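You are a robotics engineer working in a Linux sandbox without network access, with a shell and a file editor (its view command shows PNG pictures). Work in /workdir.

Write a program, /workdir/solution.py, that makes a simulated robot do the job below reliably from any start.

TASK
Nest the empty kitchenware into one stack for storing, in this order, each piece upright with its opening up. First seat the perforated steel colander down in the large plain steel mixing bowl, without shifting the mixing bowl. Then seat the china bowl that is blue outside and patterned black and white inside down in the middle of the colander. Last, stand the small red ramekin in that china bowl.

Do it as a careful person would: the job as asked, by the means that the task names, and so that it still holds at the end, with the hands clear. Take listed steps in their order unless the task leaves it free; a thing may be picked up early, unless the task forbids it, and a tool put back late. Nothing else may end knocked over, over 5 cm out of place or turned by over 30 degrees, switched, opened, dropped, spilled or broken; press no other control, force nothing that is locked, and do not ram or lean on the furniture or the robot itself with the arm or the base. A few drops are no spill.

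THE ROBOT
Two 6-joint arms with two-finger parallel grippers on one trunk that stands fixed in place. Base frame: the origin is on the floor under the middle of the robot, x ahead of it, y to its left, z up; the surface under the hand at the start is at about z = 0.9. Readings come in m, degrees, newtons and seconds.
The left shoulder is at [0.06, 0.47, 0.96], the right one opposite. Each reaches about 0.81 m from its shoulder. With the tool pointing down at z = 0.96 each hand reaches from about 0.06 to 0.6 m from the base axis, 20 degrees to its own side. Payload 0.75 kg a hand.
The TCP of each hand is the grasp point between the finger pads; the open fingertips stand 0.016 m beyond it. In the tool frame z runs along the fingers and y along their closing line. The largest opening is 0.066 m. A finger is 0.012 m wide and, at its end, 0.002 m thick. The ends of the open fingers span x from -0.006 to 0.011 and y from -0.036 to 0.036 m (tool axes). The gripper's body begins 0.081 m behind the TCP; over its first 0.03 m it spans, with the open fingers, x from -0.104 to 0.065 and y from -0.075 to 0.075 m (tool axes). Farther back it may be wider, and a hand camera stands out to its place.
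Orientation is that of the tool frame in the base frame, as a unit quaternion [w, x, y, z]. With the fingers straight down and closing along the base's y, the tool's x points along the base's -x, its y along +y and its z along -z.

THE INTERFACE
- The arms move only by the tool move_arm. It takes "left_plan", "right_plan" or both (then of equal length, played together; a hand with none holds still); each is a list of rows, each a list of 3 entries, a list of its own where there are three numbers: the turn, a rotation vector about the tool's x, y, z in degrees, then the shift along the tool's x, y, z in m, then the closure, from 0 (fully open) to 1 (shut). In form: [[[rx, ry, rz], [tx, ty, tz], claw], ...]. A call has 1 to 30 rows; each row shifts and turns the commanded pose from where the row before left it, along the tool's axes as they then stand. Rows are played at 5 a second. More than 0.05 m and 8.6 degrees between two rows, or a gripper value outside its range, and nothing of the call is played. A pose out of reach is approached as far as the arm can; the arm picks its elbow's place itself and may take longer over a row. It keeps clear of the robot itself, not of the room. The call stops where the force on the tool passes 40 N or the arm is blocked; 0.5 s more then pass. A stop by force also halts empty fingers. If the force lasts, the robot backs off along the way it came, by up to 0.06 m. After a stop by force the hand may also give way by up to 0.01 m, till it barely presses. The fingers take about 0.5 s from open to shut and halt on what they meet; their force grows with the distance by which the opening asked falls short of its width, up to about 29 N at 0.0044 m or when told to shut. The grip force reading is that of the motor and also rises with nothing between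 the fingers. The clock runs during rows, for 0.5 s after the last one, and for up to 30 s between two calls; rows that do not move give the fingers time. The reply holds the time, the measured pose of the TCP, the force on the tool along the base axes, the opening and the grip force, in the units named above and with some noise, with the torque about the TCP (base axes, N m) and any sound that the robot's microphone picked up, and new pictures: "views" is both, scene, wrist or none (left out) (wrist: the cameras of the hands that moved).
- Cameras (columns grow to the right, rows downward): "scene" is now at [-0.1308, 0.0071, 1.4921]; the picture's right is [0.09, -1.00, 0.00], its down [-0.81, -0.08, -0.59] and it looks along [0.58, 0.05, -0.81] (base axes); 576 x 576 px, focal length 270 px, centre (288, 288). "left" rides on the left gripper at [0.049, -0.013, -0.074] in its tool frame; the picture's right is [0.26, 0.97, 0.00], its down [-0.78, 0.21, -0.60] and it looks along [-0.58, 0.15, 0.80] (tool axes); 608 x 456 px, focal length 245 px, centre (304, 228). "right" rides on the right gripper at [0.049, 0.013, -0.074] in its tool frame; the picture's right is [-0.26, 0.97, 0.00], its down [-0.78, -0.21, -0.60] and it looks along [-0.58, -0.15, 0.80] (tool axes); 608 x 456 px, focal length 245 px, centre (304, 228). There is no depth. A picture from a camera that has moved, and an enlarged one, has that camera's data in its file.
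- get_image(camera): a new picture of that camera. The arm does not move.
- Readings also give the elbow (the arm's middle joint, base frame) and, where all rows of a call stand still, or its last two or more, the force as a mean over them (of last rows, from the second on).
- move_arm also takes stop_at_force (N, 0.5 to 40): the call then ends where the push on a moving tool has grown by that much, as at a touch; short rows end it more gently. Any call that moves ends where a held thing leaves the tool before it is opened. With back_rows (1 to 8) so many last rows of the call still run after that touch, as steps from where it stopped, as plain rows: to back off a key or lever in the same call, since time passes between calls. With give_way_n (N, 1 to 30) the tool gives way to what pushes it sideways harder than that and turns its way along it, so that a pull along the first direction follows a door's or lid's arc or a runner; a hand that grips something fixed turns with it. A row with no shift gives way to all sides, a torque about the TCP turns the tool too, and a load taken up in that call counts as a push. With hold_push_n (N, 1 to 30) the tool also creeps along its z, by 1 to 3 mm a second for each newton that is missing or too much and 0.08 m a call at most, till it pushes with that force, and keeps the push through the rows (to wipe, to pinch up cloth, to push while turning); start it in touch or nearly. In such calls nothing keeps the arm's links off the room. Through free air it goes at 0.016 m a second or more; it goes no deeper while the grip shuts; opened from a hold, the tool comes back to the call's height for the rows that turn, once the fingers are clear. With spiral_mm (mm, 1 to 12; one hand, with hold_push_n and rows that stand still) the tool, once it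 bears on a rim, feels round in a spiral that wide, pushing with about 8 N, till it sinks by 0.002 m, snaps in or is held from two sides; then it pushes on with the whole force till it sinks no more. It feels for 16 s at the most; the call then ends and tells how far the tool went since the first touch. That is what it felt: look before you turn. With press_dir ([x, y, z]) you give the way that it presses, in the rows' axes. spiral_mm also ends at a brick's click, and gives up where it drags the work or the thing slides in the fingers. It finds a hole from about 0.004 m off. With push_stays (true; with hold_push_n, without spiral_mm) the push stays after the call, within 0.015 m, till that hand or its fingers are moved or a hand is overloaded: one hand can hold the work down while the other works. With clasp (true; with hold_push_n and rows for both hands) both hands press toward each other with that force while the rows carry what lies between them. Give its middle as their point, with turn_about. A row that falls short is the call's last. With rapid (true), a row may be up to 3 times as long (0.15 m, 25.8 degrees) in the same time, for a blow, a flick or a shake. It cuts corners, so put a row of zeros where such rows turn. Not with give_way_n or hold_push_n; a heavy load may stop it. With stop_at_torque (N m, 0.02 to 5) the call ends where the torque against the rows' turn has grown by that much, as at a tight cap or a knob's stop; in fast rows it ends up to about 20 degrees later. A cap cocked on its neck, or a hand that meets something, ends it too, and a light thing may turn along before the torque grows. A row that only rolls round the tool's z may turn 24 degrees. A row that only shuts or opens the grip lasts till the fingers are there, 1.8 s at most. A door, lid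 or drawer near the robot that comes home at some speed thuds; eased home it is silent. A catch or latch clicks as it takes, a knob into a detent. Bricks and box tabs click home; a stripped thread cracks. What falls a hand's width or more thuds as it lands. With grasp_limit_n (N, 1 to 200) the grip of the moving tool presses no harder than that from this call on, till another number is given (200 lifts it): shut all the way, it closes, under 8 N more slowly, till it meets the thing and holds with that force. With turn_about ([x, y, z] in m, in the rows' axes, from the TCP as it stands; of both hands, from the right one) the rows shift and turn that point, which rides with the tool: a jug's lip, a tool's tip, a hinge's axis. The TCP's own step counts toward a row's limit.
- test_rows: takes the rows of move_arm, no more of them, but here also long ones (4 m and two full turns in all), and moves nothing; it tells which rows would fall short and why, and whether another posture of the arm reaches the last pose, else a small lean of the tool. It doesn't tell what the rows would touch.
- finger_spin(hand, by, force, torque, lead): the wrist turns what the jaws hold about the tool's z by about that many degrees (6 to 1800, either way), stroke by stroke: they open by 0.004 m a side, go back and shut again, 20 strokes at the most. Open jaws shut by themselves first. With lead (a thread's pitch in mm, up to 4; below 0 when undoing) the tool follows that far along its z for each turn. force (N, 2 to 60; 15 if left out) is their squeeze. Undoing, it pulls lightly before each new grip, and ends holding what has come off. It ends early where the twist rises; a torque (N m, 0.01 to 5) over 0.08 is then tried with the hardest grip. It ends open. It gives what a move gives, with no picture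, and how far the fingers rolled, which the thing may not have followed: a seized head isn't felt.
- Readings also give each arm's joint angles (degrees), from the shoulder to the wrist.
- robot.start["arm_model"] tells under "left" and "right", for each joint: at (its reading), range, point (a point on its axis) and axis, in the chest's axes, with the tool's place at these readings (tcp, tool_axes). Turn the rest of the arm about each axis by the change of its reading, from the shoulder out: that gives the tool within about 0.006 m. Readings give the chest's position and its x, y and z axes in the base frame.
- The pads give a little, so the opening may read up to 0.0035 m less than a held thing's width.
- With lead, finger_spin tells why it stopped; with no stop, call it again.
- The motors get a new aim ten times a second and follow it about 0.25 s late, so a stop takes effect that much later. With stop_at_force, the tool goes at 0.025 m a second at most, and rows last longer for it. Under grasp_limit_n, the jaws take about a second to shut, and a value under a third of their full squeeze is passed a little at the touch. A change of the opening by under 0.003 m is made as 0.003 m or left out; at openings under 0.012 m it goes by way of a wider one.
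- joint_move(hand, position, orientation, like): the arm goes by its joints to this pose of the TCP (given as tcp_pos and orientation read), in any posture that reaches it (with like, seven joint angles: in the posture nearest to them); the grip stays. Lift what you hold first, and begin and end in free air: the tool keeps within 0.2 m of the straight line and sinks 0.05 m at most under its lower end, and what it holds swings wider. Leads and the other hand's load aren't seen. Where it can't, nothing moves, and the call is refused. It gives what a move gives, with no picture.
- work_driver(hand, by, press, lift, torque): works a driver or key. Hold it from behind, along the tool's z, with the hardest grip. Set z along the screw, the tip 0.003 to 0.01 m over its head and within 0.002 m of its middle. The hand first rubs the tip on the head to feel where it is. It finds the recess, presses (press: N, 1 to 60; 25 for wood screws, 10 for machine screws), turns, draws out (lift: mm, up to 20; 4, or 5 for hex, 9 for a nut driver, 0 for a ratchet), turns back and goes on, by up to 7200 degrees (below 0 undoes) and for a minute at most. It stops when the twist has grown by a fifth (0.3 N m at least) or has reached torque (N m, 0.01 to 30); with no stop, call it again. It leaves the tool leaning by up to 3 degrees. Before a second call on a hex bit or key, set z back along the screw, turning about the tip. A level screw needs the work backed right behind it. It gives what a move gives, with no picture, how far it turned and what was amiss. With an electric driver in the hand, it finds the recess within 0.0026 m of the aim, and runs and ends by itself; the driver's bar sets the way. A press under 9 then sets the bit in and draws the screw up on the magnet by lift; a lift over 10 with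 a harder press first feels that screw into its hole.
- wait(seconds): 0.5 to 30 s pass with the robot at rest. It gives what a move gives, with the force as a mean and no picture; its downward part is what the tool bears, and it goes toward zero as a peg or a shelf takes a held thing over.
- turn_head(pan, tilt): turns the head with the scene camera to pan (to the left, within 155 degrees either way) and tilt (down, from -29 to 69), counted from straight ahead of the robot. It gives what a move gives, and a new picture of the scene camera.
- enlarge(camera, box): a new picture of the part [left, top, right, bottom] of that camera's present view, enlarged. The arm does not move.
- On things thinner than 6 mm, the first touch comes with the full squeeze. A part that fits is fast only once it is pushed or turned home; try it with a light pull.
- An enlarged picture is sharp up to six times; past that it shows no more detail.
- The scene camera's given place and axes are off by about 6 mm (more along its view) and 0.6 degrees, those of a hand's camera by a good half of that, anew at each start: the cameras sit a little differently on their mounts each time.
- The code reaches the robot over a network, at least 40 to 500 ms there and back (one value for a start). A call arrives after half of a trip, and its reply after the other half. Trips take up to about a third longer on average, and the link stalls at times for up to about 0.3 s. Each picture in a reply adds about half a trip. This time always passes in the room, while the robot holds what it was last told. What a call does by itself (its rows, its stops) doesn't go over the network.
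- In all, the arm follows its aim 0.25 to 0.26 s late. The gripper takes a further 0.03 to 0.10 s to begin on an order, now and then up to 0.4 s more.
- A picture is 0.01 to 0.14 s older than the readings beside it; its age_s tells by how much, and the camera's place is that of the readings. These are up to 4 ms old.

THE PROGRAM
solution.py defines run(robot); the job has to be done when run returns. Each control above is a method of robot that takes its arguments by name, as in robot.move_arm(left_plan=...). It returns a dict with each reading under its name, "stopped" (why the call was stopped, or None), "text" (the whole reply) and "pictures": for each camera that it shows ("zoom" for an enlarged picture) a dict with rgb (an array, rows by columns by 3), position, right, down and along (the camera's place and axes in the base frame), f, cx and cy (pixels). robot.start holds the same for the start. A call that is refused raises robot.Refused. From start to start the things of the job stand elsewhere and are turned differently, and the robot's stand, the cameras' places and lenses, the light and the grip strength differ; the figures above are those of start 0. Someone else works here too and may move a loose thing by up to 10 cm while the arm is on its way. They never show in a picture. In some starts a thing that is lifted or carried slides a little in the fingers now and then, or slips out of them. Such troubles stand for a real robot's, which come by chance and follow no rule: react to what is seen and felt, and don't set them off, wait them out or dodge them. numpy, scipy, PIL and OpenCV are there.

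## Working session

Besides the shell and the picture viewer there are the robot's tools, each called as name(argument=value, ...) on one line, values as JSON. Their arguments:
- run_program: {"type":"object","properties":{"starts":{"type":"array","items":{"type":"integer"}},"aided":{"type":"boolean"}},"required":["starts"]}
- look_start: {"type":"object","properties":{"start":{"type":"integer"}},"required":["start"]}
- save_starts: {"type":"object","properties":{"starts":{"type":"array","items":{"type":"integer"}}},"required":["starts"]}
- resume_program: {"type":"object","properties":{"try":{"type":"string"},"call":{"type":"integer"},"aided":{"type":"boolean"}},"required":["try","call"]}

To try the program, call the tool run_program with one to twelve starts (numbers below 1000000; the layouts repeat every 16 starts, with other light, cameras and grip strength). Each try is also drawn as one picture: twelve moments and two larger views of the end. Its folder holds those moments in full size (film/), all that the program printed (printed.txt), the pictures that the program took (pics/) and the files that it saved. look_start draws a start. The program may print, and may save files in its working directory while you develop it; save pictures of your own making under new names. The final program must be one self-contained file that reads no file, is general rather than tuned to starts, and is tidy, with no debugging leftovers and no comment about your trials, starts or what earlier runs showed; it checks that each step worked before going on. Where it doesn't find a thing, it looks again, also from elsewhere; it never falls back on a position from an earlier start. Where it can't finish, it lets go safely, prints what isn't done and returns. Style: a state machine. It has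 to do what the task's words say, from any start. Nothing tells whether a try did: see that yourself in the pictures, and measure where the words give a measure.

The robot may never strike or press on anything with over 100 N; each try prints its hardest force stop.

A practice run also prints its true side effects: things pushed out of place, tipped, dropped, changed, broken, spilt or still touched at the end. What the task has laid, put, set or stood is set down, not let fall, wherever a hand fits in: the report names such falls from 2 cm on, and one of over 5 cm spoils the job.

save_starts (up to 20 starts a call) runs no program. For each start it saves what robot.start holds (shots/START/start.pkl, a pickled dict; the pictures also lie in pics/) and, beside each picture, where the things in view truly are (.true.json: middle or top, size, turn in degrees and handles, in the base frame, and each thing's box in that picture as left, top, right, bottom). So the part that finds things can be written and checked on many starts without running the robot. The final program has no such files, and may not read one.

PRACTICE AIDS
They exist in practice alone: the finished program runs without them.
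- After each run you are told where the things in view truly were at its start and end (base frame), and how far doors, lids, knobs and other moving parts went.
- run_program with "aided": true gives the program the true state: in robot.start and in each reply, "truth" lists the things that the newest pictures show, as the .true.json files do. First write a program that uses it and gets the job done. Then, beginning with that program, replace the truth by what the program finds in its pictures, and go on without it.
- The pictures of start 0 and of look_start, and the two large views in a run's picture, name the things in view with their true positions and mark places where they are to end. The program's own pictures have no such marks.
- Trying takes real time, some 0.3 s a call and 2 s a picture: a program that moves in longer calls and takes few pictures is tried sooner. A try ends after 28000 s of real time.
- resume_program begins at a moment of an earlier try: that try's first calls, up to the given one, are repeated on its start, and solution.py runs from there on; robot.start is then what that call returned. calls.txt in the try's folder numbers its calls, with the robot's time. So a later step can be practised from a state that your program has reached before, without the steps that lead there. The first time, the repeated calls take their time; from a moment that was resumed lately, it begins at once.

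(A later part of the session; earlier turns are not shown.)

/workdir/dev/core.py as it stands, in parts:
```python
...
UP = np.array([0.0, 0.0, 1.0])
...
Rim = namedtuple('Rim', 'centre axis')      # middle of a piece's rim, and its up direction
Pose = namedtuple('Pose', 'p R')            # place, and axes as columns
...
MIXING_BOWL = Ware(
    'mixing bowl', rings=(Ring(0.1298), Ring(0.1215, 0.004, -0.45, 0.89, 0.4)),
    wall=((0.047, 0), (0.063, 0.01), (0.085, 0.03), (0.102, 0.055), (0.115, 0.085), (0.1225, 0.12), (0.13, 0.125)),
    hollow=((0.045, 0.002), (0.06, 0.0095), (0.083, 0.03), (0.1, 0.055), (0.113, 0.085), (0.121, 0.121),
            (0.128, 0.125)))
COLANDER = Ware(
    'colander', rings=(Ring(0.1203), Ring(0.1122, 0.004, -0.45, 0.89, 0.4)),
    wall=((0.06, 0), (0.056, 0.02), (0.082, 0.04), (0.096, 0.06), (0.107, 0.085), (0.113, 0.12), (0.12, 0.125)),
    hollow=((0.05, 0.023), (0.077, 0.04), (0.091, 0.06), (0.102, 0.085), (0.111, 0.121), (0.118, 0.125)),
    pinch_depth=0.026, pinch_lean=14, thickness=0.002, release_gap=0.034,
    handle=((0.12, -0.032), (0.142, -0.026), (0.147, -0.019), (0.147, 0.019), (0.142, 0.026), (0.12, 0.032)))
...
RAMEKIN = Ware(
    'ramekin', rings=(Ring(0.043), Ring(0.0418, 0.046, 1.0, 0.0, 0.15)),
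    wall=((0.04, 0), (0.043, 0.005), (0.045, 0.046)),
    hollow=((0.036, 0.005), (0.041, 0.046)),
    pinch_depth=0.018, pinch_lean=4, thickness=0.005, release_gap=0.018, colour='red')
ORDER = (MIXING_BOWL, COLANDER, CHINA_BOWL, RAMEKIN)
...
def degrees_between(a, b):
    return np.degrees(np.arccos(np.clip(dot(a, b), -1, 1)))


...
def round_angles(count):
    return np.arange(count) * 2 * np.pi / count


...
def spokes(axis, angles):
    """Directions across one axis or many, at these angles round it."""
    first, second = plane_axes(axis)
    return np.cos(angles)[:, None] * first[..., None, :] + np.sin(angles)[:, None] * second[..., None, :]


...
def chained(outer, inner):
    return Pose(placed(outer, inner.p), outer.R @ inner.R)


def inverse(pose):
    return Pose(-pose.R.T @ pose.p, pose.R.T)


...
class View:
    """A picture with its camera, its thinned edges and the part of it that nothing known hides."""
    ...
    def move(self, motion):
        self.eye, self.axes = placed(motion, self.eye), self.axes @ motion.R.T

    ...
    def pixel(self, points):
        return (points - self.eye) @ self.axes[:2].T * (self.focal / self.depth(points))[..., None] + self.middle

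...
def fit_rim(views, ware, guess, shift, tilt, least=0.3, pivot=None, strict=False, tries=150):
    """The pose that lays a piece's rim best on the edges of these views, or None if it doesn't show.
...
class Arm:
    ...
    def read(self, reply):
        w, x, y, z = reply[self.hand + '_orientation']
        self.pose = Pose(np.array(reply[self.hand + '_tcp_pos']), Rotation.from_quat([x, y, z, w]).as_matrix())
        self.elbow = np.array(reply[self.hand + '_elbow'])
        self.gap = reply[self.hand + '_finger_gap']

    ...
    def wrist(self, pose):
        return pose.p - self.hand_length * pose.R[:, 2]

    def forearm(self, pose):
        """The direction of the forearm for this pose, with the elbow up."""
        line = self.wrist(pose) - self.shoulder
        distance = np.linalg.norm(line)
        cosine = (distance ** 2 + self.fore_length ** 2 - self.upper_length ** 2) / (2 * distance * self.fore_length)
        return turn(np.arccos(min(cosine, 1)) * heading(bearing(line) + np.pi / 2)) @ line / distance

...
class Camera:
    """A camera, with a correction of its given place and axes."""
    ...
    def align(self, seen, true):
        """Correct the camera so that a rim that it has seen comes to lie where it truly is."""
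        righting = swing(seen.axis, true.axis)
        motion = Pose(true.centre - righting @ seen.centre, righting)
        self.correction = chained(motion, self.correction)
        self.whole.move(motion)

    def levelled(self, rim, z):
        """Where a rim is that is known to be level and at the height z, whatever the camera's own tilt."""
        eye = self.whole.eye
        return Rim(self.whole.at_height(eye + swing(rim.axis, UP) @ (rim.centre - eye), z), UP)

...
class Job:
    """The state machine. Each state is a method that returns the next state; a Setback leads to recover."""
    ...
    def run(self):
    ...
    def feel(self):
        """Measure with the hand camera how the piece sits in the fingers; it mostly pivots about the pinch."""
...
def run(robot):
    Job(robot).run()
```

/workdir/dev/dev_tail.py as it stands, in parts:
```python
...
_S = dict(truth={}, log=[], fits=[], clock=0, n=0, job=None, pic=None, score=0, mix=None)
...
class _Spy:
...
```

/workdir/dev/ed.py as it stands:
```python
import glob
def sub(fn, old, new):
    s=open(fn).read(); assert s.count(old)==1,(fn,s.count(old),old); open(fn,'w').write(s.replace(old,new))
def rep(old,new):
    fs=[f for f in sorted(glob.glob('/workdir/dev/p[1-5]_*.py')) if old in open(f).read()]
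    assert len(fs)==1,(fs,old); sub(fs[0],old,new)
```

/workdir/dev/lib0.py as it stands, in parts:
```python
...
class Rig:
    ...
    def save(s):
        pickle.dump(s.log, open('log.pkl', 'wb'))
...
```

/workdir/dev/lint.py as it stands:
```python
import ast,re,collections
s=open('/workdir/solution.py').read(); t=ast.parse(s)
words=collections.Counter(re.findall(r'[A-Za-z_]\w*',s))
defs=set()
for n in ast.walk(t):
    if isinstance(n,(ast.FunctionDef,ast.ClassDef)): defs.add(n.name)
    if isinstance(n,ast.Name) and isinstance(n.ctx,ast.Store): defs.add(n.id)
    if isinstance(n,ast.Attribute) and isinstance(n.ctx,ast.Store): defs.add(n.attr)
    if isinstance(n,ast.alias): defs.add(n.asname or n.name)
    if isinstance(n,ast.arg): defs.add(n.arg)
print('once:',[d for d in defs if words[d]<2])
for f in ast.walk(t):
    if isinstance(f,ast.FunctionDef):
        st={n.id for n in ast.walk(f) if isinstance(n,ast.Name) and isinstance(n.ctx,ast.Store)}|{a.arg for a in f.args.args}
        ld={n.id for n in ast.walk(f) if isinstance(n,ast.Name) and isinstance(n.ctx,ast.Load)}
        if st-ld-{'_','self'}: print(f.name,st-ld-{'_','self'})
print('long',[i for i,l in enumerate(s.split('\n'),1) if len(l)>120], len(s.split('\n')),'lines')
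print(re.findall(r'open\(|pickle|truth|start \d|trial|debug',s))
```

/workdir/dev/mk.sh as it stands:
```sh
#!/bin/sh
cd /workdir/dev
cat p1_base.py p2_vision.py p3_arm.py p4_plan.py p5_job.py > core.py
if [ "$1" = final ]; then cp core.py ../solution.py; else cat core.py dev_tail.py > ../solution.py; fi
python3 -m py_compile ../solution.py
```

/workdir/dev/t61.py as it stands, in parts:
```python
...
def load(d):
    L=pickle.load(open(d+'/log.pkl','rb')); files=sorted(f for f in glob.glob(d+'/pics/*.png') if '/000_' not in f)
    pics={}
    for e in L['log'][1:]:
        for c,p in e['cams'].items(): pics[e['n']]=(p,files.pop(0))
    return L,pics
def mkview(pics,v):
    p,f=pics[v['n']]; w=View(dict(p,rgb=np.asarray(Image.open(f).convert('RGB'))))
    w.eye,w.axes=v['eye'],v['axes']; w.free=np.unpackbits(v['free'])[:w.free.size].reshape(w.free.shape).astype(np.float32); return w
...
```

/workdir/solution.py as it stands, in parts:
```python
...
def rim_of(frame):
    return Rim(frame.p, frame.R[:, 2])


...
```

View /tmp/o.png

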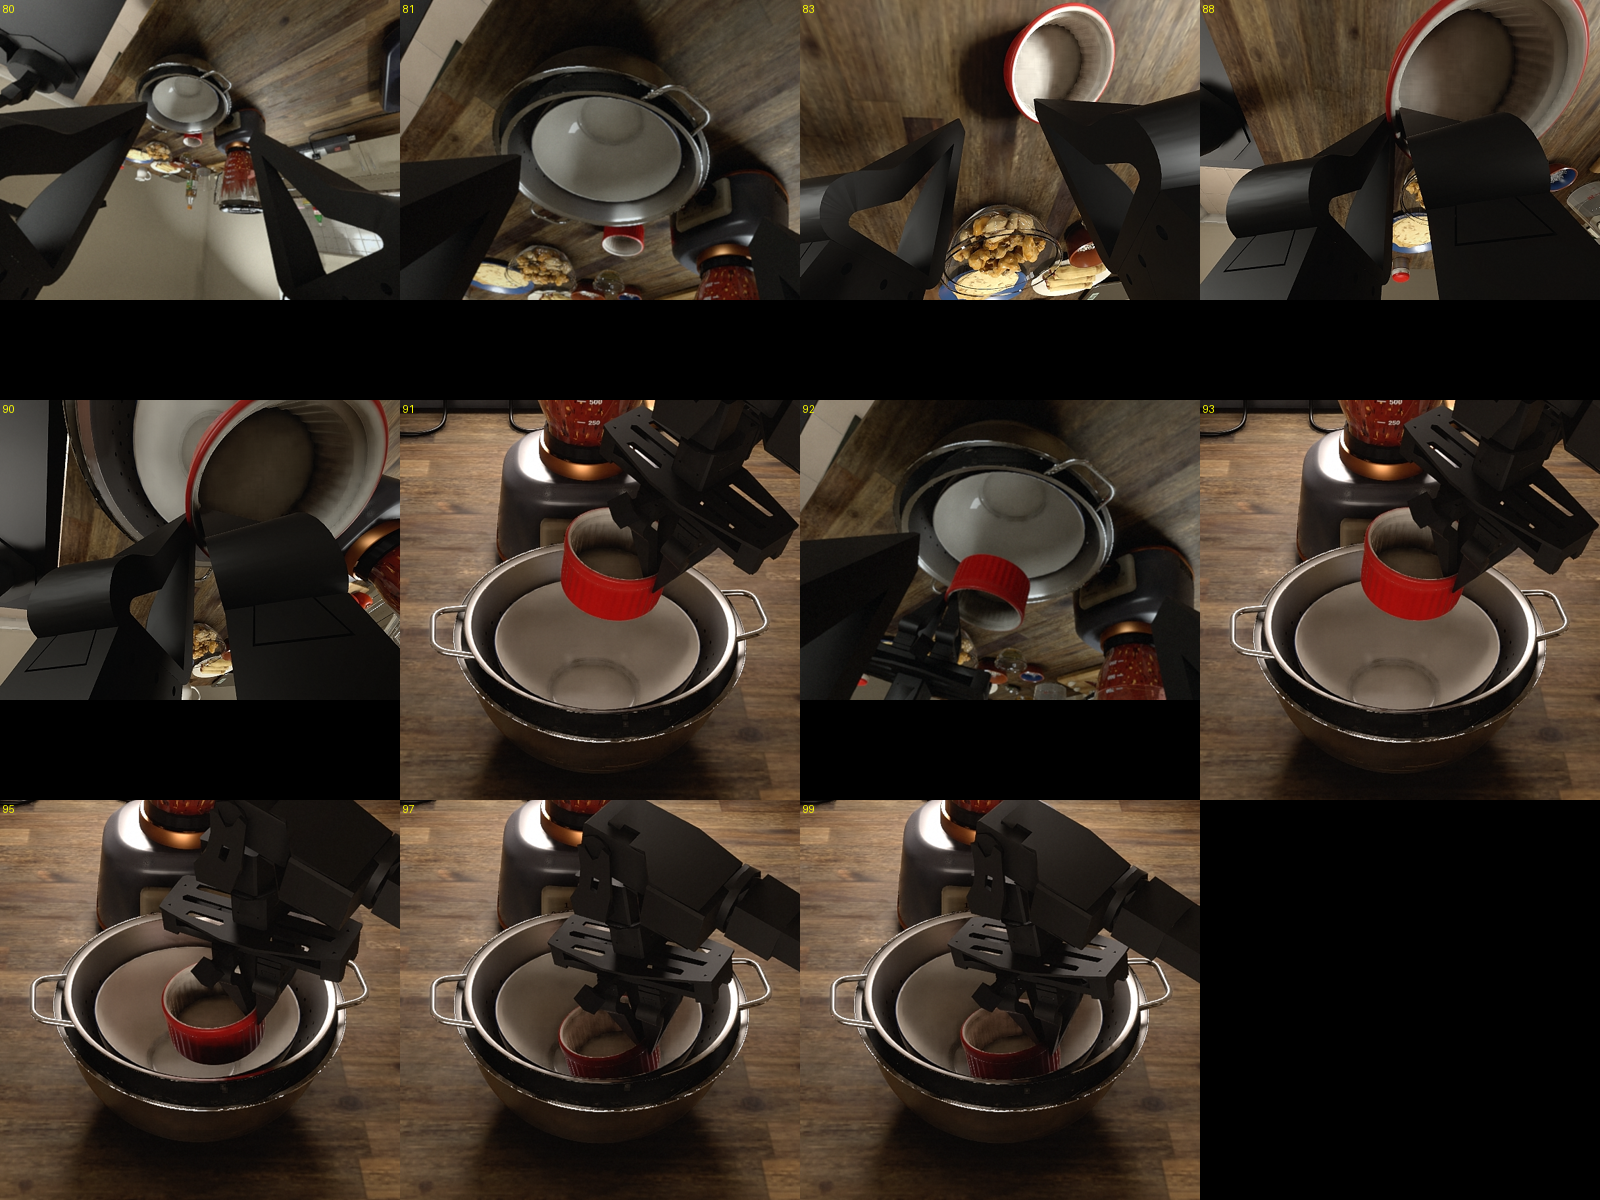

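```bash
cd /workdir/dev; cat > t63.py <<'E'
import glob,json
from t61 import *
d='/workdir/runs/042_start1032'
calls=[l.split() for l in open(d+'/calls.txt') if l[0].isdigit()]
pc=[int(c[0]) for c in calls if c[3] in('enlarge','get_image','turn_head')]
F=dict(zip(pc,sorted(f for f in glob.glob(d+'/pics/*.png') if '/000_' not in f)))
def V(n): return View(dict(json.load(open(F[n][:-4]+'.json')),rgb=np.asarray(Image.open(F[n]).convert('RGB'))))
def show(tag,r): print(tag,f"{S['s']:.2f}",S['r'].centre*1000,np.degrees(S['r'].axis[:2]),'' if r else 'FAIL')
head=Camera(None,'scene',[]); head.whole=V(1)
seen=core.fit_rim([V(3)],MIXING_BOWL,Rim(np.array([.4,-.05,1.025]),UP),.016,2.); show('mix',seen)
head.align(seen,head.levelled(seen,1.025))
def H(n): v=V(n); v.move(head.correction); return v
col=core.fit_rim([H(78)],COLANDER,Rim(np.array([.4,-.05,1.036]),UP),.008,3.); show('col head',col)
ims=[]
def draw(v,items):
    im=np.clip(v.rgb*1.6,0,255).astype(np.uint8).copy()
    for w,rim,c in items:
        for p in v.pixel(rim.centre+w.rings[0].radius*spokes(rim.axis,round_angles(50))): cv2.circle(im,tuple(int(x) for x in p),1,c,-1)
    ims.append(np.pad(im,((0,576-im.shape[0]),(0,0),(0,0))))
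s2=core.fit_rim([V(81)],COLANDER,col,.025,3.,strict=True,tries=500); show('col left',s2); draw(V(81),[(COLANDER,S['r'],(0,255,0))])
left=Camera(None,'left',[]); left.whole=V(80); left.align(S['r'],col)
def Lf(n): v=V(n); v.move(left.correction); return v
g=Rim(np.array([.4,-.06,1.125]),UP)
a=core.fit_rim([H(91)],RAMEKIN,g,.02,6.,tries=600); show('ram head',a); ra=S['r']
b=core.fit_rim([Lf(92)],RAMEKIN,g,.02,6.,tries=600); show('ram left',b); rb=S['r']
c=core.fit_rim([H(91),Lf(92)],RAMEKIN,g,.02,6.,tries=600); show('ram both',c); rc=S['r']
for v in(H(91),Lf(92)): draw(v,[(RAMEKIN,ra,(0,255,0)),(RAMEKIN,rb,(0,200,255)),(RAMEKIN,rc,(255,255,0)),(COLANDER,col,(255,0,255))])
Image.fromarray(np.hstack(ims)).save('/tmp/o.png')
E
python3 t63.py
```

```text
Traceback (most recent call last):
  File "/workdir/dev/t63.py", line 9, in <module>
    head=Camera(None,'scene',[]); head.whole=V(1)
                                             ~^^^
  File "/workdir/dev/t63.py", line 7, in V
    def V(n): return View(dict(json.load(open(F[n][:-4]+'.json')),rgb=np.asarray(Image.open(F[n]).convert('RGB'))))
                                              ~^^^
KeyError: 1
```

View /tmp/o.png

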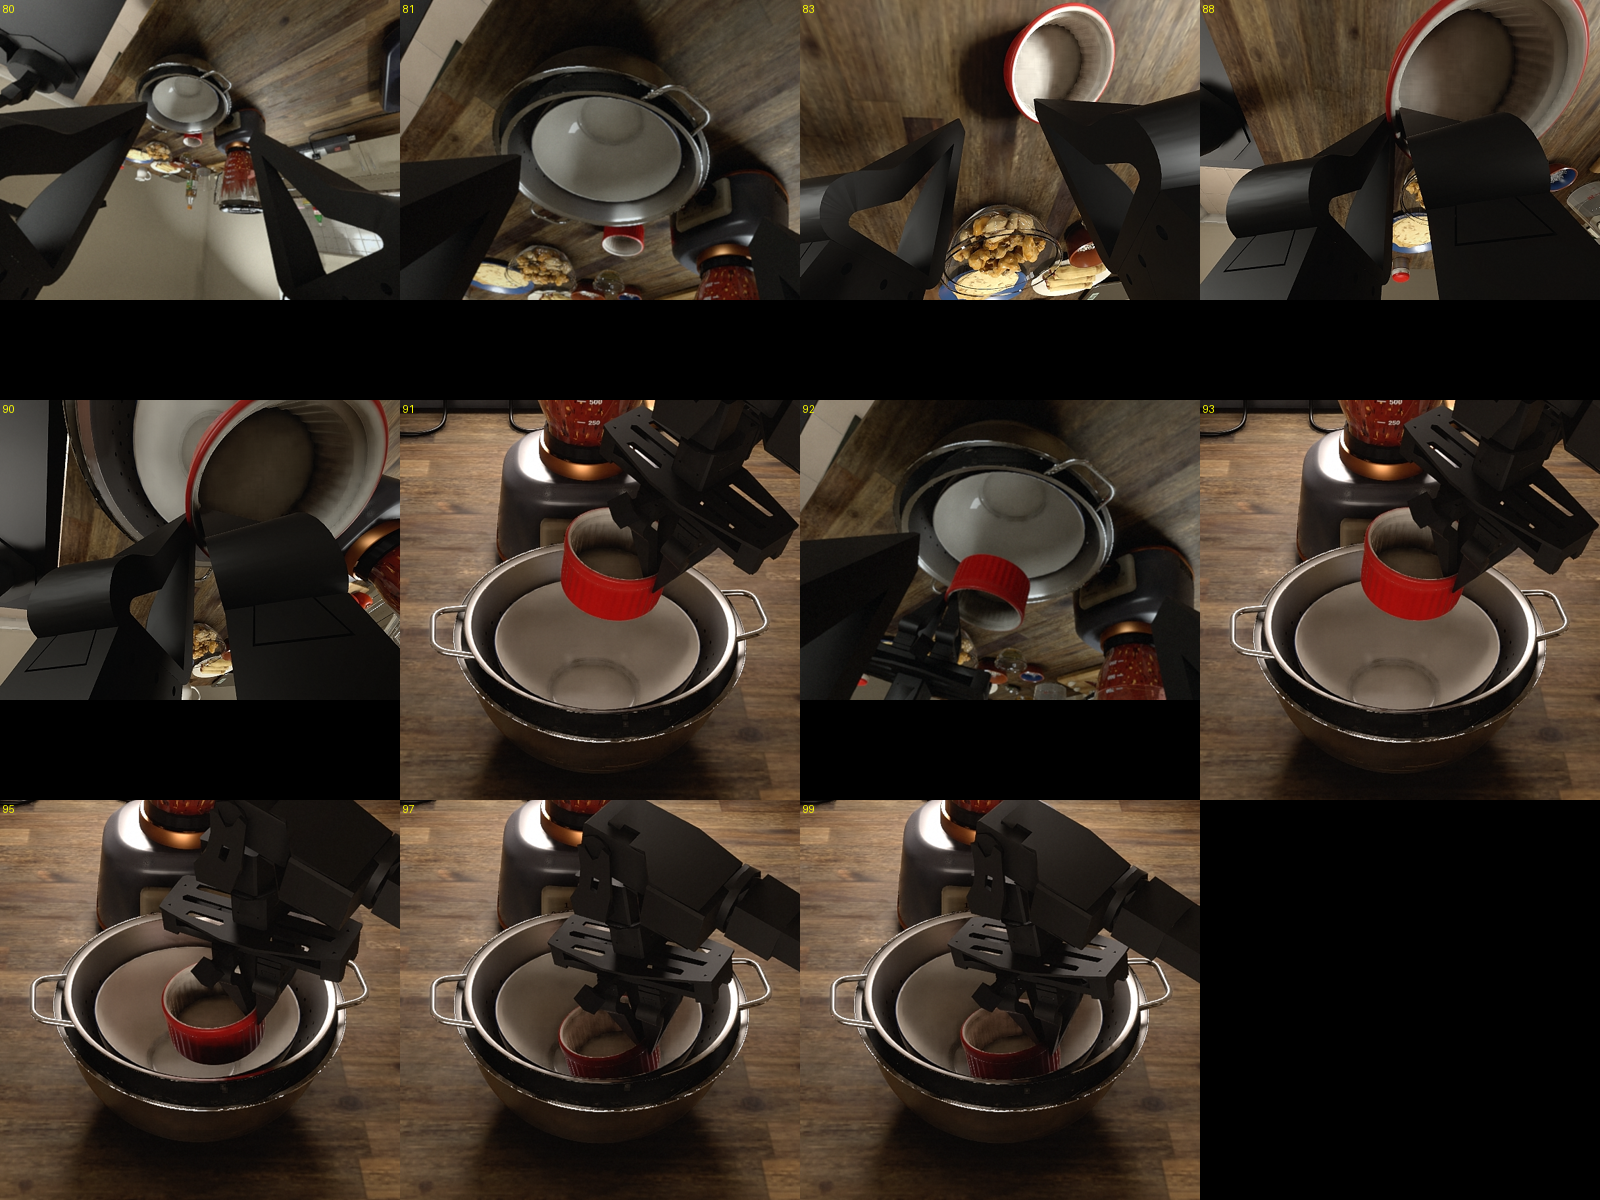

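```bash
cd /workdir/dev; head -9 ../runs/042_start1032/calls.txt; sed -i 's/head.whole=V(1)/head.whole=V(pc[0])/; s/\[V(3)\]/[V(pc[2])]/' t63.py; python3 t63.py
```

```text
1 2.4 s move_arm
2 3.7 s turn_head
3 4.7 s enlarge
4 5.2 s enlarge
5 6.7 s turn_head
6 7.6 s enlarge
7 9.2 s turn_head
8 9.5 s enlarge
9 13.8 s move_arm
mix 0.73 [ 398.6  -54.2 1019.6] [ 0.1 -0.2] 
col head 0.80 [ 398.2  -55.3 1036.8] [3.5 0.4] 
col left 0.73 [ 392.2  -61.9 1045.9] [3.1 2.1] 
ram head 0.67 [ 392.2  -67.2 1120.5] [-4.2 -5.7] 
ram left 0.73 [ 393.6  -69.4 1121. ] [-2.7 -5.4] 
ram both 0.63 [ 390.4  -67.5 1122.4] [-3.7 -6.6] 
```

View /tmp/o.png

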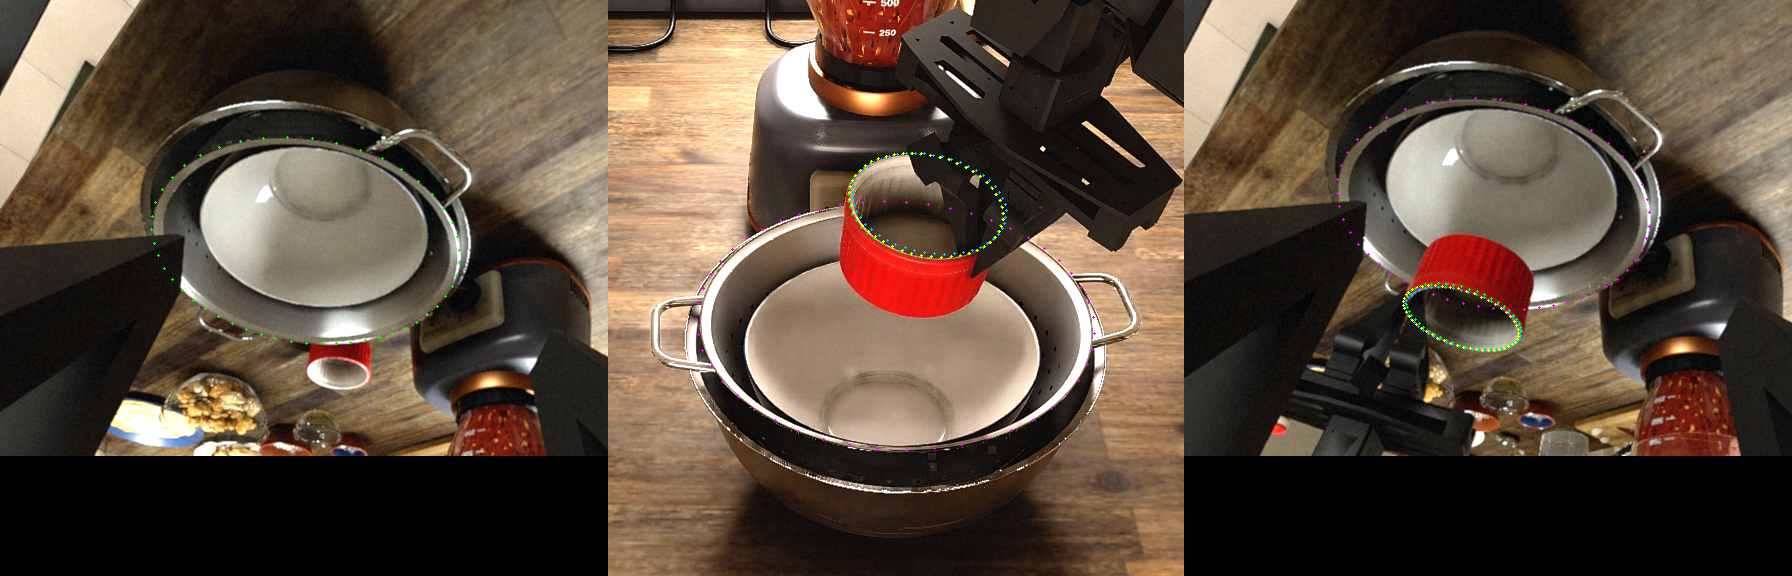

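```bash
cd /workdir/dev; cat > t64.py <<'E'
import glob,json,pickle,sys
exec(open('core.py').read()); exec(open('dev_tail.py').read())
from PIL import Image
d='/workdir/runs/042_start1032'
st=pickle.load(open('/workdir/runs/043_start1032/log.pkl','rb'))['log'][0]
calls={int(l.split()[0]):l.split()[3] for l in open(d+'/calls.txt') if l[0].isdigit()}
pc=[n for n,c in calls.items() if c in('enlarge','get_image','turn_head')]
F=dict(zip(pc,sorted(f for f in glob.glob(d+'/pics/*.png') if '/000_' not in f)))
def P(n): return dict(json.load(open(F[n][:-4]+'.json')),rgb=np.asarray(Image.open(F[n]).convert('RGB')))
def campose(p): 
    u,_,v=np.linalg.svd(np.array([p[k] for k in('right','down','along')]).T); return Pose(np.array(p['position']),u@v)
def tcp(r,h):
    w,x,y,z=r[h+'_orientation']; return Pose(np.array(r[h+'_tcp_pos']),Rotation.from_quat([x,y,z,w]).as_matrix())
mount={h:chained(inverse(campose(st['cams'][h])),tcp(st,h)) for h in('left','right')}
class Fake:
    Refused=KeyError
    def __init__(s): s.start=dict(st,pictures={},truth=None); s.n=0
    def __getattr__(s,name):
        def f(**kw):
            s.n+=1
            if s.n>100: raise SystemExit
            assert calls[s.n]==name,(s.n,name,calls[s.n])
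            if name!='move_arm':
                return dict(pictures={'zoom' if name=='enlarge' else kw.get('camera','scene'):P(s.n)})
            h='left' if 'left_plan' in kw else 'right'; arm=[a for a in _S['job'].arms if a.hand==h][0]
            pose=arm.aim
            if calls[s.n+1]=='get_image' and h in F[s.n+1]: pose=chained(campose(P(s.n+1)),mount[h])
            x,y,z,w=Rotation.from_matrix(pose.R).as_quat()
            return {h+'_orientation':[w,x,y,z],h+'_tcp_pos':pose.p,h+'_elbow':arm.wrist(pose)-arm.fore_length*arm.forearm(pose),h+'_finger_gap':arm.opening or .005,'stopped':None,'text':'','clock':0,h+'_force':[0,0,0]}
        return f
spy=_Spy(Fake()); _S['job']=Job(spy); _S['job'].run()
E
python3 t64.py 2>&1 | cut -c1-190 | tail -60
```

```text
== locate colander t=0
   #6 fit col s s=0.73 move=[ 6.2 -1.1 -4.6] axis=[0.1 0.3] at [411.2 223.7 957.9]
      speckle 0.180
      speckle 0.054
      find_handles 88 0.67
== locate_stack colander t=0
   #8 fit mix s s=0.73 move=[-0. -0. -0.] axis=[0. 0.] at [394.3 -55.4 962.5]
      plan_pinch left 119 [r 111 d 26 [14. -0.]] gap 0.046 cost 20.8
      plan_pinch right -137 [r 112 d 23 [28. 27.]] gap 0.046 cost 52.8
== sight_stack colander t=0
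   #9 r t=0 p=[ 233.1 -258.8 1312.5] lag=[ 0.4 -3.2  2.3] F=0 gap=66.0 over=-15 
   #10 fit mix r s=0.78 move=[25.7 -8.7  5.1] axis=[-1.8  0.1] at [422.1 -64.3 967.6]
   #11 fit mix r s=0.78 move=[25.8 -8.6  5.4] axis=[-1.9  0.1] at [422.2 -64.1 967.9]
== approach colander t=0
   #12 l t=0 p=[ 343.6  335.6 1086.8] lag=[0.5 1.7 3. ] F=0 gap=46.0 over=-137 
== close_in colander t=0
   #13 fit col l s=0.66 move=[7.7 5.2 1.4] axis=[-3.8  3.3] at [418.1 223.4 964.1]
   #14 l t=0 p=[ 358.5  323.7 1011.7] lag=[0. 0. 0.] F=0 gap=46.0 over=-204 
   #15 l t=0 p=[ 360.4  323.3 1007.1] lag=[0. 0. 0.] F=0 gap=46.0 over=-207 
== grasp colander t=0
   #16 l t=0 p=[ 360.4  323.3 1007.1] lag=[0. 0. 0.] F=0 gap=5.0 over=-207 
== lift colander t=0
   #17 l t=0 p=[ 362.3  321.5 1178.6] lag=[-1.6  0.9 -2.7] F=0 gap=5.0 over=-72 
   #18 fit col l s=0.82 move=[-2.2  0.9 -5.1] axis=[-0.6 -3.8] at [ 415.2  229.1 1119.6]
== carry colander t=0
      plan_seating side 0 tip 5 foot [0.  0.  9.1] now [ 21.5 288.7 137.2] grip [r 109 d 25 [16. -2.]] read [r 109 d 23 [16. -2.]]
   #19 l t=0 p=[ 331.9   45.1 1166.9] lag=[ 0.4  1.5 -5. ] F=0 gap=5.0 over=-17 
   #20 fit col l s=0.56 move=[-2.   1.1 -1.7] axis=[-6.   8.4] at [ 394.5  -53.2 1135.2]
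== lower colander t=0
   #21 fit col sr s=0.71 move=[-3.5 -3.8 -1.2] axis=[-0.7  5.2] at [ 385.3  -53.7 1131.9]
   #21 fit mix sr s=0.79 move=[-0.7  0.1  0.2] axis=[0.  0.1] at [393.6 -55.3 962.7]
      plan_seating side 0 tip 5 foot [0.  0.  9.1] now [ -8.3  -4.1 151. ] grip [r 109 d 26 [15. -2.]] read [r 109 d 33 [20.  2.]]
   #23 l t=0 p=[ 340.3   27.6 1102.9] lag=[0. 0. 0.] F=0 gap=5.0 over=-17 
   #24 fit col sr s=0.72 move=[-2.2 -0.9 -6.9] axis=[ 1.8 -3.6] at [ 395.8  -61.5 1045.7]
   #24 fit mix sr s=0.59 move=[-0.8  0.2  0.6] axis=[0.1 0.1] at [393.4 -55.2 963.1]
      plan_seating side 0 tip 5 foot [-1.1  1.7  4.1] now [ 0.5 -3.8 69.8] grip [r 109 d 21 [16. -3.]] read [r 109 d 28 [21.  1.]]
   #26 l t=0 p=[ 340.4   29.5 1064.7] lag=[0. 0. 0.] F=0 gap=5.0 over=-37 
   #27 fit col sr s=0.70 move=[ 1.  -4.6 -7.7] axis=[ 3.  -5.1] at [396.9 -62.  998.3]
   #27 fit mix sr s=0.59 move=[-0.7  0.3  0.6] axis=[-0.2 -0. ] at [393.9 -55.  963.1]
      plan_seating side 0 tip 5 foot [0.  0.  9.1] now [-0.7 -1.1 17.5] grip [r 114 d 15 [17. -3.]] read [r 114 d 22 [22.  1.]]
   #29 l t=0 p=[ 339.1   31.6 1053.2] lag=[0. 0. 0.] F=0 gap=5.0 over=-48 
   #30 fit col sr s=0.70 move=[-1.2 -0.4 -4.6] axis=[ 0.6 -1.5] at [398.3 -63.2 983.7]
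   #30 fit mix sr s=0.54 move=[ 0.  -0.5  0.8] axis=[-0.1 -0.4] at [394.5 -55.5 963.3]
      plan_seating side 0 tip 2 foot [0.  0.  2.6] now [ 3.3 -6.2  9.1] grip [r 114 d 4 [14. -3.]] read [r 114 d 11 [19.  1.]]
   #32 l t=0 p=[ 335.8   36.8 1046.8] lag=[0. 0. 0.] F=0 gap=5.0 over=-55 
Traceback (most recent call last):
  File "/workdir/dev/t64.py", line 31, in <module>
    spy=_Spy(Fake()); _S['job']=Job(spy); _S['job'].run()
                                          ~~~~~~~~~~~~~^^
  File "<string>", line 965, in run
  File "<string>", line 84, in w
  File "<string>", line 1324, in lower
  File "<string>", line 1090, in next_sight
  File "<string>", line 1070, in stack_views
  File "<string>", line 863, in zoom
  File "<string>", line 25, in f
  File "/workdir/dev/t64.py", line 22, in f
    assert calls[s.n]==name,(s.n,name,calls[s.n])
           ^^^^^^^^^^^^^^^^
AssertionError: (33, 'enlarge', 'move_arm')
```

```bash
cd /workdir/dev; python3 - <<'E'
s=open('t64.py').read()
s=s.replace("spy=_Spy(Fake());","""fk=Fake(); _low=Job.lower
def low(self):
    try: _low(self)
    except AssertionError: pass
    n=fk.n-3
    while not all(calls[n+k]=='move_arm' for k in (1,2,3)): n+=1
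    while calls[n+1]=='move_arm': n+=1
    fk.n=_S['n']=n; a=self.arm; a.aim=a.pose=a.rest; a.opening=a.gap=.03
    return self.inspect
Job.lower=low
spy=_Spy(fk);""")
open('t64.py','w').write(s)
E
python3 t64.py 2>&1 | cut -c1-190 | sed -n '/inspect china/,$p'
```

```text
== inspect china bowl t=0
   #72 fit chi sl s=0.96 move=[ 8.   1.3 -0.6] axis=[3.5 0.7] at [398.1 -55.3 971.5]
   #72 fit col sl s=0.75 move=[ 0.2  0.1 -0.1] axis=[3.5 0.4] at [395.2 -55.8 973.8]
   #74 l t=0 p=[ 300.2  470.2 1160.1] lag=[0. 0. 0.] F=0 gap=66.0 over=-43 
== locate ramekin t=0
   #76 fit ram s s=0.94 move=[-3.3  2.8  0.3] axis=[0.  0.6] at [ 636.7 -277.4  923.3]
      colour_match 1.00
== locate_stack ramekin t=0
   #78 fit col s s=0.80 move=[-0.7  0.   0.6] axis=[3.5 0.4] at [394.5 -55.8 974.4]
      plan_pinch right -162 [r 43 d 18 [10. -0.]] gap 0.046 cost 5.4
== sight_stack ramekin t=0
   #79 l t=0 p=[ 243.7  180.5 1293.8] lag=[-2.7 -0.3 -3.3] F=0 gap=66.0 over=-17 
   #80 fit col l s=0.67 move=[-5.6 -7.4 11.2] axis=[1.7 2.7] at [390.9 -65.6 985. ]
   #81 fit col l s=0.80 move=[-6.1 -6.6  9.7] axis=[3.1 2.1] at [388.8 -64.2 983.6]
== approach ramekin t=0
   #82 r t=0 p=[ 584.3 -294.  1005.7] lag=[-1.3  0.6 -0.2] F=0 gap=46.0 over=-16 
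== close_in ramekin t=0
   #83 fit ram r s=0.96 move=[ 9.  11.9  1. ] axis=[-1.3  2.3] at [ 646.6 -266.3  924. ]
   #84 r t=0 p=[ 604.9 -279.9  952.5] lag=[0. 0. 0.] F=0 gap=46.0 over=-16 
   #85 r t=0 p=[ 605.1 -279.2  944.5] lag=[0. 0. 0.] F=0 gap=46.0 over=-18 
== grasp ramekin t=0
   #86 r t=0 p=[ 605.1 -279.2  944.5] lag=[0. 0. 0.] F=0 gap=5.0 over=-18 
== lift ramekin t=0
   #87 r t=0 p=[ 496.6 -315.8 1113.8] lag=[  5.1   3.9 -16.3] F=0 gap=5.0 over=-18 
   #88 fit ram r s=0.58 move=[-2.6  6.3 -2.4] axis=[ 4.9 -3.9] at [ 532.3 -294.2 1090.8]
== carry ramekin t=0
      plan_seating side 0 tip 2 foot [0.  0.  1.7] now [ 134.8 -236.8  124.8] grip [r 43 d 18 [ 7. -6.]] read [r 43 d 17 [ 7. -6.]]
   #89 r t=0 p=[ 368.8  -87.1 1114.1] lag=[  1.6   3.6 -15.7] F=0 gap=5.0 over=-18 
   #90 fit ram r s=0.45 FAIL move=[-4.6  5.   1.8] axis=[-15.   -0.5] at [ 402.1  -55.  1102.1]
   #90 fit ram r s=0.82 move=[-5.4 10.6 -3.4] axis=[-12.7  -3.7] at [ 400.4  -48.1 1096.8]
== lower ramekin t=0
   #91 fit ram sl s=0.87 move=[ -4.6 -18.3   3.3] axis=[-5.1 -7.5] at [ 392.9  -64.9 1098.8]
   #91 fit col sl s=0.79 move=[-0.1  0.   0.6] axis=[3.5 0.5] at [394.4 -55.8 974.4]
      plan_seating side 0 tip 2 foot [0.  0.  1.7] now [ -0.6  -6.1 133.9] grip [r 46 d 13 [1. 1.]] read [r 30 d 19 [ 4. -6.]]
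== inspect ramekin t=0
```

```bash
cd /workdir/dev; grep -h -A2 "== lift ramekin" ../runs/043_start1032/dev.txt; for g in .003 .004 .006 .007 .008; do sed "s/arm.opening or .005/arm.opening or $g/" t64.py > /tmp/t64b.py; echo gap $g; python3 /tmp/t64b.py 2>&1 | cut -c1-150 | sed -n '/lift ramekin/,$p' | grep "fit ram"; done
```

```text
== lift ramekin t=184.7
   #120 r t=189.1 p=[ 501.9 -318.1 1107.9] lag=[  6.5  -0.3 -16.3] F=10 gap=5.1 over=-16 
   #121 fit ram r s=0.55 move=[-3.5  7.4  1.5] axis=[ 0.2 -6.4] err=[ 0.8  4.3 -1.3] true=[ 538. -299. 1089.] tilt 5
gap .003
   #88 fit ram r s=0.57 move=[-2.7  6.3 -2.4] axis=[ 4.9 -4. ] at [ 532.2 -294.2 1090.8]
   #90 fit ram r s=0.44 FAIL move=[-4.6  5.   1.8] axis=[-15.   -0.6] at [ 402.1  -55.  1102.1]
   #90 fit ram r s=0.81 move=[-5.4 10.6 -3.4] axis=[-12.7  -3.7] at [ 400.4  -48.2 1096.8]
   #91 fit ram sl s=0.88 move=[ -4.6 -18.3   3.3] axis=[-5.  -7.5] at [ 392.9  -64.9 1098.8]
gap .004
   #88 fit ram r s=0.57 move=[-2.7  6.3 -2.4] axis=[ 4.9 -4. ] at [ 532.2 -294.2 1090.8]
   #90 fit ram r s=0.44 FAIL move=[-4.6  5.   1.8] axis=[-15.   -0.6] at [ 402.1  -55.  1102.1]
   #90 fit ram r s=0.82 move=[-5.4 10.6 -3.4] axis=[-12.7  -3.7] at [ 400.4  -48.1 1096.8]
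   #91 fit ram sl s=0.87 move=[ -4.6 -18.3   3.3] axis=[-5.  -7.6] at [ 392.9  -64.8 1098.8]
gap .006
   #88 fit ram r s=0.58 move=[-2.4  6.4 -2.5] axis=[ 4.9 -3.7] at [ 532.5 -294.2 1090.6]
   #90 fit ram r s=0.46 FAIL move=[-4.5  5.2  1.8] axis=[-14.9  -0.5] at [ 402.2  -54.8 1102.1]
   #90 fit ram r s=0.83 move=[-5.5 10.5 -3.2] axis=[-12.5  -3.6] at [ 400.2  -48.2 1096.9]
   #91 fit ram sl s=0.88 move=[ -4.6 -18.3   3.2] axis=[-5.  -7.5] at [ 392.9  -64.9 1098.8]
gap .007
   #88 fit ram r s=0.59 move=[-2.4  6.4 -2.5] axis=[ 4.9 -3.7] at [ 532.5 -294.2 1090.6]
   #90 fit ram r s=0.47 FAIL move=[-4.5  5.2  1.8] axis=[-14.9  -0.5] at [ 402.2  -54.8 1102.1]
   #90 fit ram r s=0.84 move=[-5.6 10.4 -2.9] axis=[-12.2  -3.4] at [ 400.   -48.4 1097.2]
   #91 fit ram sl s=0.88 move=[ -4.5 -18.2   2.9] axis=[-5.  -7.5] at [ 392.9  -64.9 1098.8]
gap .008
   #88 fit ram r s=0.60 move=[-2.5  6.4 -2.5] axis=[ 4.9 -3.7] at [ 532.4 -294.2 1090.7]
   #90 fit ram r s=0.51 move=[-2.1  5.9 -9.3] axis=[-2.1 -1. ] at [ 399.4  -53.9 1090.3]
   #91 fit ram sl s=0.88 move=[ -7.8 -13.3   9.5] axis=[-4.3 -6.8] at [ 392.6  -64.8 1099.1]
```

```bash
cd /workdir/dev; for s in 1 2 3 4 5 6 7 8 9 10 11 12; do (sed "s/^exec(open('core.py').read())/exec(open('core.py').read().replace('default_rng(0)','default_rng($s)'))/" t64.py > /tmp/t64_$s.py; python3 /tmp/t64_$s.py 2>&1 | cut -c1-150 | sed -n '/sight_stack ramekin/,$p' | grep -E "#81|#9. fit ram" > /tmp/o_$s.txt) & done; wait; for s in 1 2 3 4 5 6 7 8 9 10 11 12; do echo seed $s; cat /tmp/o_$s.txt; done
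```

```text
seed 1
   #81 fit col l s=0.80 move=[-6.1 -6.6  9.7] axis=[3.1 2.1] at [388.8 -64.2 983.6]
   #90 fit ram r s=0.45 FAIL move=[-4.7  5.   1.9] axis=[-15.   -0.7] at [ 402.   -54.9 1102.2]
   #90 fit ram r s=0.82 move=[-5.4 10.6 -3.4] axis=[-12.7  -3.7] at [ 400.4  -48.2 1096.8]
   #91 fit ram sl s=0.87 move=[ -4.6 -18.3   3.3] axis=[-5.  -7.5] at [ 392.9  -64.9 1098.8]
seed 2
   #81 fit col l s=0.80 move=[-6.1 -6.6  9.7] axis=[3.1 2.1] at [388.8 -64.2 983.6]
   #90 fit ram r s=0.43 FAIL move=[-5.5  4.   2.4] axis=[-14.5  -3.1] at [ 401.   -55.  1102.7]
   #90 fit ram r s=0.90 move=[-5.3  8.7 -1.4] axis=[-9.4 -5.1] at [ 399.1  -49.4 1098.5]
   #91 fit ram sl s=0.88 move=[ -4.6 -16.5   1.4] axis=[-4.9 -7.5] at [ 392.9  -64.8 1098.8]
seed 3
   #81 fit col l s=0.80 move=[-6.1 -6.6  9.7] axis=[3.1 2.1] at [388.8 -64.2 983.6]
   #90 fit ram r s=0.48 FAIL move=[-2.6  5.4 -8.8] axis=[-1.6 -1.6] at [ 398.7  -54.1 1090.7]
   #90 fit ram r s=0.77 move=[-6.4  8.6  2.8] axis=[-13.  -11.9] at [ 399.6  -46.8 1103.4]
   #91 fit ram sl s=0.86 move=[ -3.6 -16.7  -3.1] axis=[-5.3 -8.1] at [ 393.1  -64.8 1098.6]
seed 4
   #81 fit col l s=0.80 move=[-6.1 -6.6  9.7] axis=[3.1 2.1] at [388.8 -64.2 983.6]
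   #90 fit ram r s=0.75 move=[-4.5  7.   0.9] axis=[-5.4 -5.5] at [ 398.3  -51.  1100.6]
   #91 fit ram sl s=0.88 move=[ -5.3 -14.7  -0.8] axis=[-4.7 -7.4] at [ 392.8  -64.8 1098.9]
seed 5
   #81 fit col l s=0.80 move=[-6.1 -6.6  9.7] axis=[3.1 2.1] at [388.8 -64.2 983.6]
   #90 fit ram r s=0.48 FAIL move=[-2.5  5.5 -8.9] axis=[-1.7 -1.3] at [ 398.9  -54.1 1090.7]
   #90 fit ram r s=0.89 move=[-5.3  8.8 -1.6] axis=[-9.6 -5.2] at [ 399.3  -49.3 1098.3]
   #91 fit ram sl s=0.88 move=[ -4.7 -16.5   1.6] axis=[-4.9 -7.5] at [ 392.9  -64.8 1098.8]
seed 6
   #81 fit col l s=0.80 move=[-6.1 -6.6  9.7] axis=[3.1 2.1] at [388.8 -64.2 983.6]
   #90 fit ram r s=0.44 FAIL move=[-4.6  5.   1.6] axis=[-15.4   0.1] at [ 402.3  -55.3 1102. ]
   #90 fit ram r s=0.89 move=[-5.3  8.8 -1.6] axis=[-9.6 -5.2] at [ 399.3  -49.3 1098.3]
   #91 fit ram sl s=0.88 move=[ -4.7 -16.5   1.6] axis=[-4.9 -7.5] at [ 392.9  -64.8 1098.8]
seed 7
   #81 fit col l s=0.80 move=[-6.1 -6.6  9.7] axis=[3.1 2.1] at [388.8 -64.2 983.6]
   #90 fit ram r s=0.48 FAIL move=[-2.6  5.4 -8.8] axis=[-1.6 -1.6] at [ 398.7  -54.1 1090.7]
   #90 fit ram r s=0.90 move=[-5.3  8.7 -1.4] axis=[-9.4 -5.1] at [ 399.1  -49.4 1098.5]
   #91 fit ram sl s=0.88 move=[ -4.6 -16.5   1.4] axis=[-4.9 -7.5] at [ 392.9  -64.8 1098.8]
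seed 8
   #81 fit col l s=0.80 move=[-6.1 -6.6  9.7] axis=[3.1 2.1] at [388.8 -64.2 983.6]
   #90 fit ram r s=0.42 FAIL move=[-4.9  4.6  1.6] axis=[-15.6  -0.2] at [ 402.1  -55.5 1102. ]
   #90 fit ram r s=0.77 move=[-4.6  7.2  1.2] axis=[-5.1 -4.8] at [ 398.1  -51.1 1100.9]
   #91 fit ram sl s=0.88 move=[ -5.3 -14.8  -1.1] axis=[-4.6 -7.3] at [ 392.8  -64.8 1098.9]
seed 9
   #81 fit col l s=0.80 move=[-6.1 -6.6  9.7] axis=[3.1 2.1] at [388.8 -64.2 983.6]
   #90 fit ram r s=0.49 FAIL move=[-2.4  3.   0.1] axis=[ -3.7 -10.4] at [ 399.8  -53.  1100. ]
   #90 fit ram r s=0.89 move=[-5.3  8.8 -1.6] axis=[-9.6 -5.2] at [ 399.3  -49.3 1098.3]
   #91 fit ram sl s=0.88 move=[ -4.7 -16.5   1.6] axis=[-4.9 -7.5] at [ 392.9  -64.8 1098.8]
seed 10
   #81 fit col l s=0.80 move=[-6.1 -6.6  9.7] axis=[3.1 2.1] at [388.8 -64.2 983.6]
   #90 fit ram r s=0.52 move=[-4.2  5.1 -1.9] axis=[-8.9 -8.7] at [ 400.1  -51.6 1098.2]
   #91 fit ram sl s=0.87 move=[ -5.7 -13.    1.7] axis=[-5.  -7.7] at [ 393.   -64.8 1098.7]
seed 11
   #81 fit col l s=0.80 move=[-6.1 -6.6  9.7] axis=[3.1 2.1] at [388.8 -64.2 983.6]
   #90 fit ram r s=0.51 move=[-4.1  5.1 -2. ] axis=[-9.  -8.6] at [ 400.2  -51.6 1098.1]
   #91 fit ram sl s=0.87 move=[ -5.8 -13.    1.8] axis=[-5.  -7.7] at [ 393.   -64.8 1098.7]
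seed 12
   #81 fit col l s=0.80 move=[-6.1 -6.6  9.7] axis=[3.1 2.1] at [388.8 -64.2 983.6]
   #90 fit ram r s=0.47 FAIL move=[-6.2  5.   7.5] axis=[-17.4  -6.7] at [ 401.5  -52.5 1108.3]
   #90 fit ram r s=0.82 move=[-5.4 10.6 -3.4] axis=[-12.7  -3.7] at [ 400.4  -48.2 1096.8]
   #91 fit ram sl s=0.87 move=[ -4.6 -18.3   3.3] axis=[-5.  -7.5] at [ 392.9  -64.9 1098.8]
```

```bash
cd /workdir/dev; nproc; cat > t65.py <<'E'
import os; os.environ['OMP_NUM_THREADS']=os.environ['OPENBLAS_NUM_THREADS']='1'
from t61 import *
import multiprocessing as mp, cv2
cv2.setNumThreads(1)
VAR={'now':((.003,6.,False,150),(.008,14.,False,150)),
     'strict':((.003,6.,True,150),(.008,14.,False,500)),
     'mid':((.005,6.,True,400),(.008,14.,False,500)),
     'mid2':((.005,6.,False,400),(.008,14.,False,400))}
def do(d):
    try: L,pics=load(d)
    except Exception: return []
    out=[]
    for f in L['fits']:
        if 'pivot' in f['kw'] and f['shift']==0.003:
            w=[x for x in ORDER if x.name==f['ware']][0]; g=Rim(*f['guess'])
            try: vs=[mkview(pics,v) for v in f['views']]
            except Exception: continue
            res={}
            for k,stages in VAR.items():
                r=None; t0=time.time()
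                for sh,ti,st,tr in stages:
                    r=core.fit_rim(vs,w,g,sh,ti,least=.1,pivot=f['kw']['pivot'],strict=st,tries=tr)
                    if r: break
                res[k]=(bool(r),S['s'],degrees_between(S['r'].axis,g.axis),S['r'].axis,(S['r'].centre-g.centre)*1000,time.time()-t0)
            out.append((d.split('/')[-1],f['n'],w.name,f['truth']['tilt'] if f['truth'] else None,res))
    return out
if __name__=='__main__':
    ds=[d for p in('021','022','025','039','040','041','043') for d in sorted(glob.glob(f'../runs/{p}_*'))]
    with mp.Pool() as p: R=sum(p.map(do,ds,1),[])
    pickle.dump(R,open('/tmp/feel.pkl','wb'))
    for w in('colander','china bowl','ramekin'):
        Q=[r for r in R if r[2]==w]; print(w,len(Q))
        for k in VAR:
            best=[max(r[4].values(),key=lambda x:x[1]) for r in Q]
            e=np.array([degrees_between(r[4][k][3],b[3]) for r,b in zip(Q,best)])
            te=np.array([abs(degrees_between(r[4][k][3],UP)-r[3]) for r in Q if r[3] is not None and r[4][k][0]])
            print('  ',k,'ok',sum(r[4][k][0] for r in Q),'score',np.percentile([r[4][k][1] for r in Q],[5,25,50]).round(2).tolist(),'off best>4deg',(e>4).sum(),'>8',(e>8).sum(),'tilt err',np.percentile(te,[50,90,97,100]).round(1).tolist(),'t',round(np.mean([r[4][k][5] for r in Q]),2))
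E
time python3 t65.py
```

```text
2
colander 103
   now ok 103 score [0.38, 0.57, 0.63] off best>4deg 12 >8 4 tilt err [1.9, 4.0, 4.9, 40.6] t 0.13
   strict ok 103 score [0.48, 0.58, 0.63] off best>4deg 5 >8 2 tilt err [1.9, 4.3, 6.9, 37.3] t 0.11
   mid ok 103 score [0.49, 0.63, 0.68] off best>4deg 1 >8 0 tilt err [1.7, 4.4, 6.1, 37.3] t 0.25
   mid2 ok 103 score [0.46, 0.63, 0.68] off best>4deg 5 >8 0 tilt err [1.7, 4.4, 5.4, 40.9] t 0.23
china bowl 68
   now ok 68 score [0.53, 0.68, 0.79] off best>4deg 6 >8 3 tilt err [2.4, 4.8, 5.9, 8.2] t 0.09
   strict ok 68 score [0.6, 0.71, 0.8] off best>4deg 3 >8 3 tilt err [2.5, 5.6, 8.2, 12.4] t 0.08
   mid ok 68 score [0.63, 0.72, 0.81] off best>4deg 1 >8 0 tilt err [2.1, 5.0, 8.0, 9.4] t 0.14
   mid2 ok 68 score [0.57, 0.71, 0.81] off best>4deg 7 >8 4 tilt err [1.4, 4.4, 5.6, 8.5] t 0.12
ramekin 54
   now ok 54 score [0.54, 0.84, 0.89] off best>4deg 6 >8 0 tilt err [1.9, 4.9, 5.9, 6.4] t 0.13
   strict ok 54 score [0.74, 0.85, 0.89] off best>4deg 1 >8 0 tilt err [1.9, 4.6, 5.7, 6.4] t 0.12
   mid ok 54 score [0.79, 0.87, 0.9] off best>4deg 0 >8 0 tilt err [1.7, 4.6, 5.9, 6.5] t 0.22
   mid2 ok 54 score [0.79, 0.87, 0.9] off best>4deg 0 >8 0 tilt err [1.7, 4.6, 5.9, 6.5] t 0.21
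real	1m14.804s
user	2m20.687s
sys	0m2.816s
```

```bash
cd /workdir/dev; python3 - <<'E'
from ed import rep
rep("""        for shift, tilt in ((0.003, 6.0), (0.008, 14.0)):
            rim = fit_rim([view], self.ware, rim_of(frame), shift, tilt, least=0.1, pivot=pivot)""",
"""        for shift, tilt in ((0.005, 6.0), (0.008, 14.0)):
            rim = fit_rim([view], self.ware, rim_of(frame), shift, tilt, least=0.1, pivot=pivot, tries=400)""")
E
./mk.sh final; python3 lint.py; cp ../solution.py solution_v4.py; diff solution_v3.py solution_v4.py
```

```text
once: []
long [] 1407 lines
[]
1134,1135c1134,1135
<         for shift, tilt in ((0.003, 6.0), (0.008, 14.0)):
<             rim = fit_rim([view], self.ware, rim_of(frame), shift, tilt, least=0.1, pivot=pivot)
---
>         for shift, tilt in ((0.005, 6.0), (0.008, 14.0)):
>             rim = fit_rim([view], self.ware, rim_of(frame), shift, tilt, least=0.1, pivot=pivot, tries=400)
```

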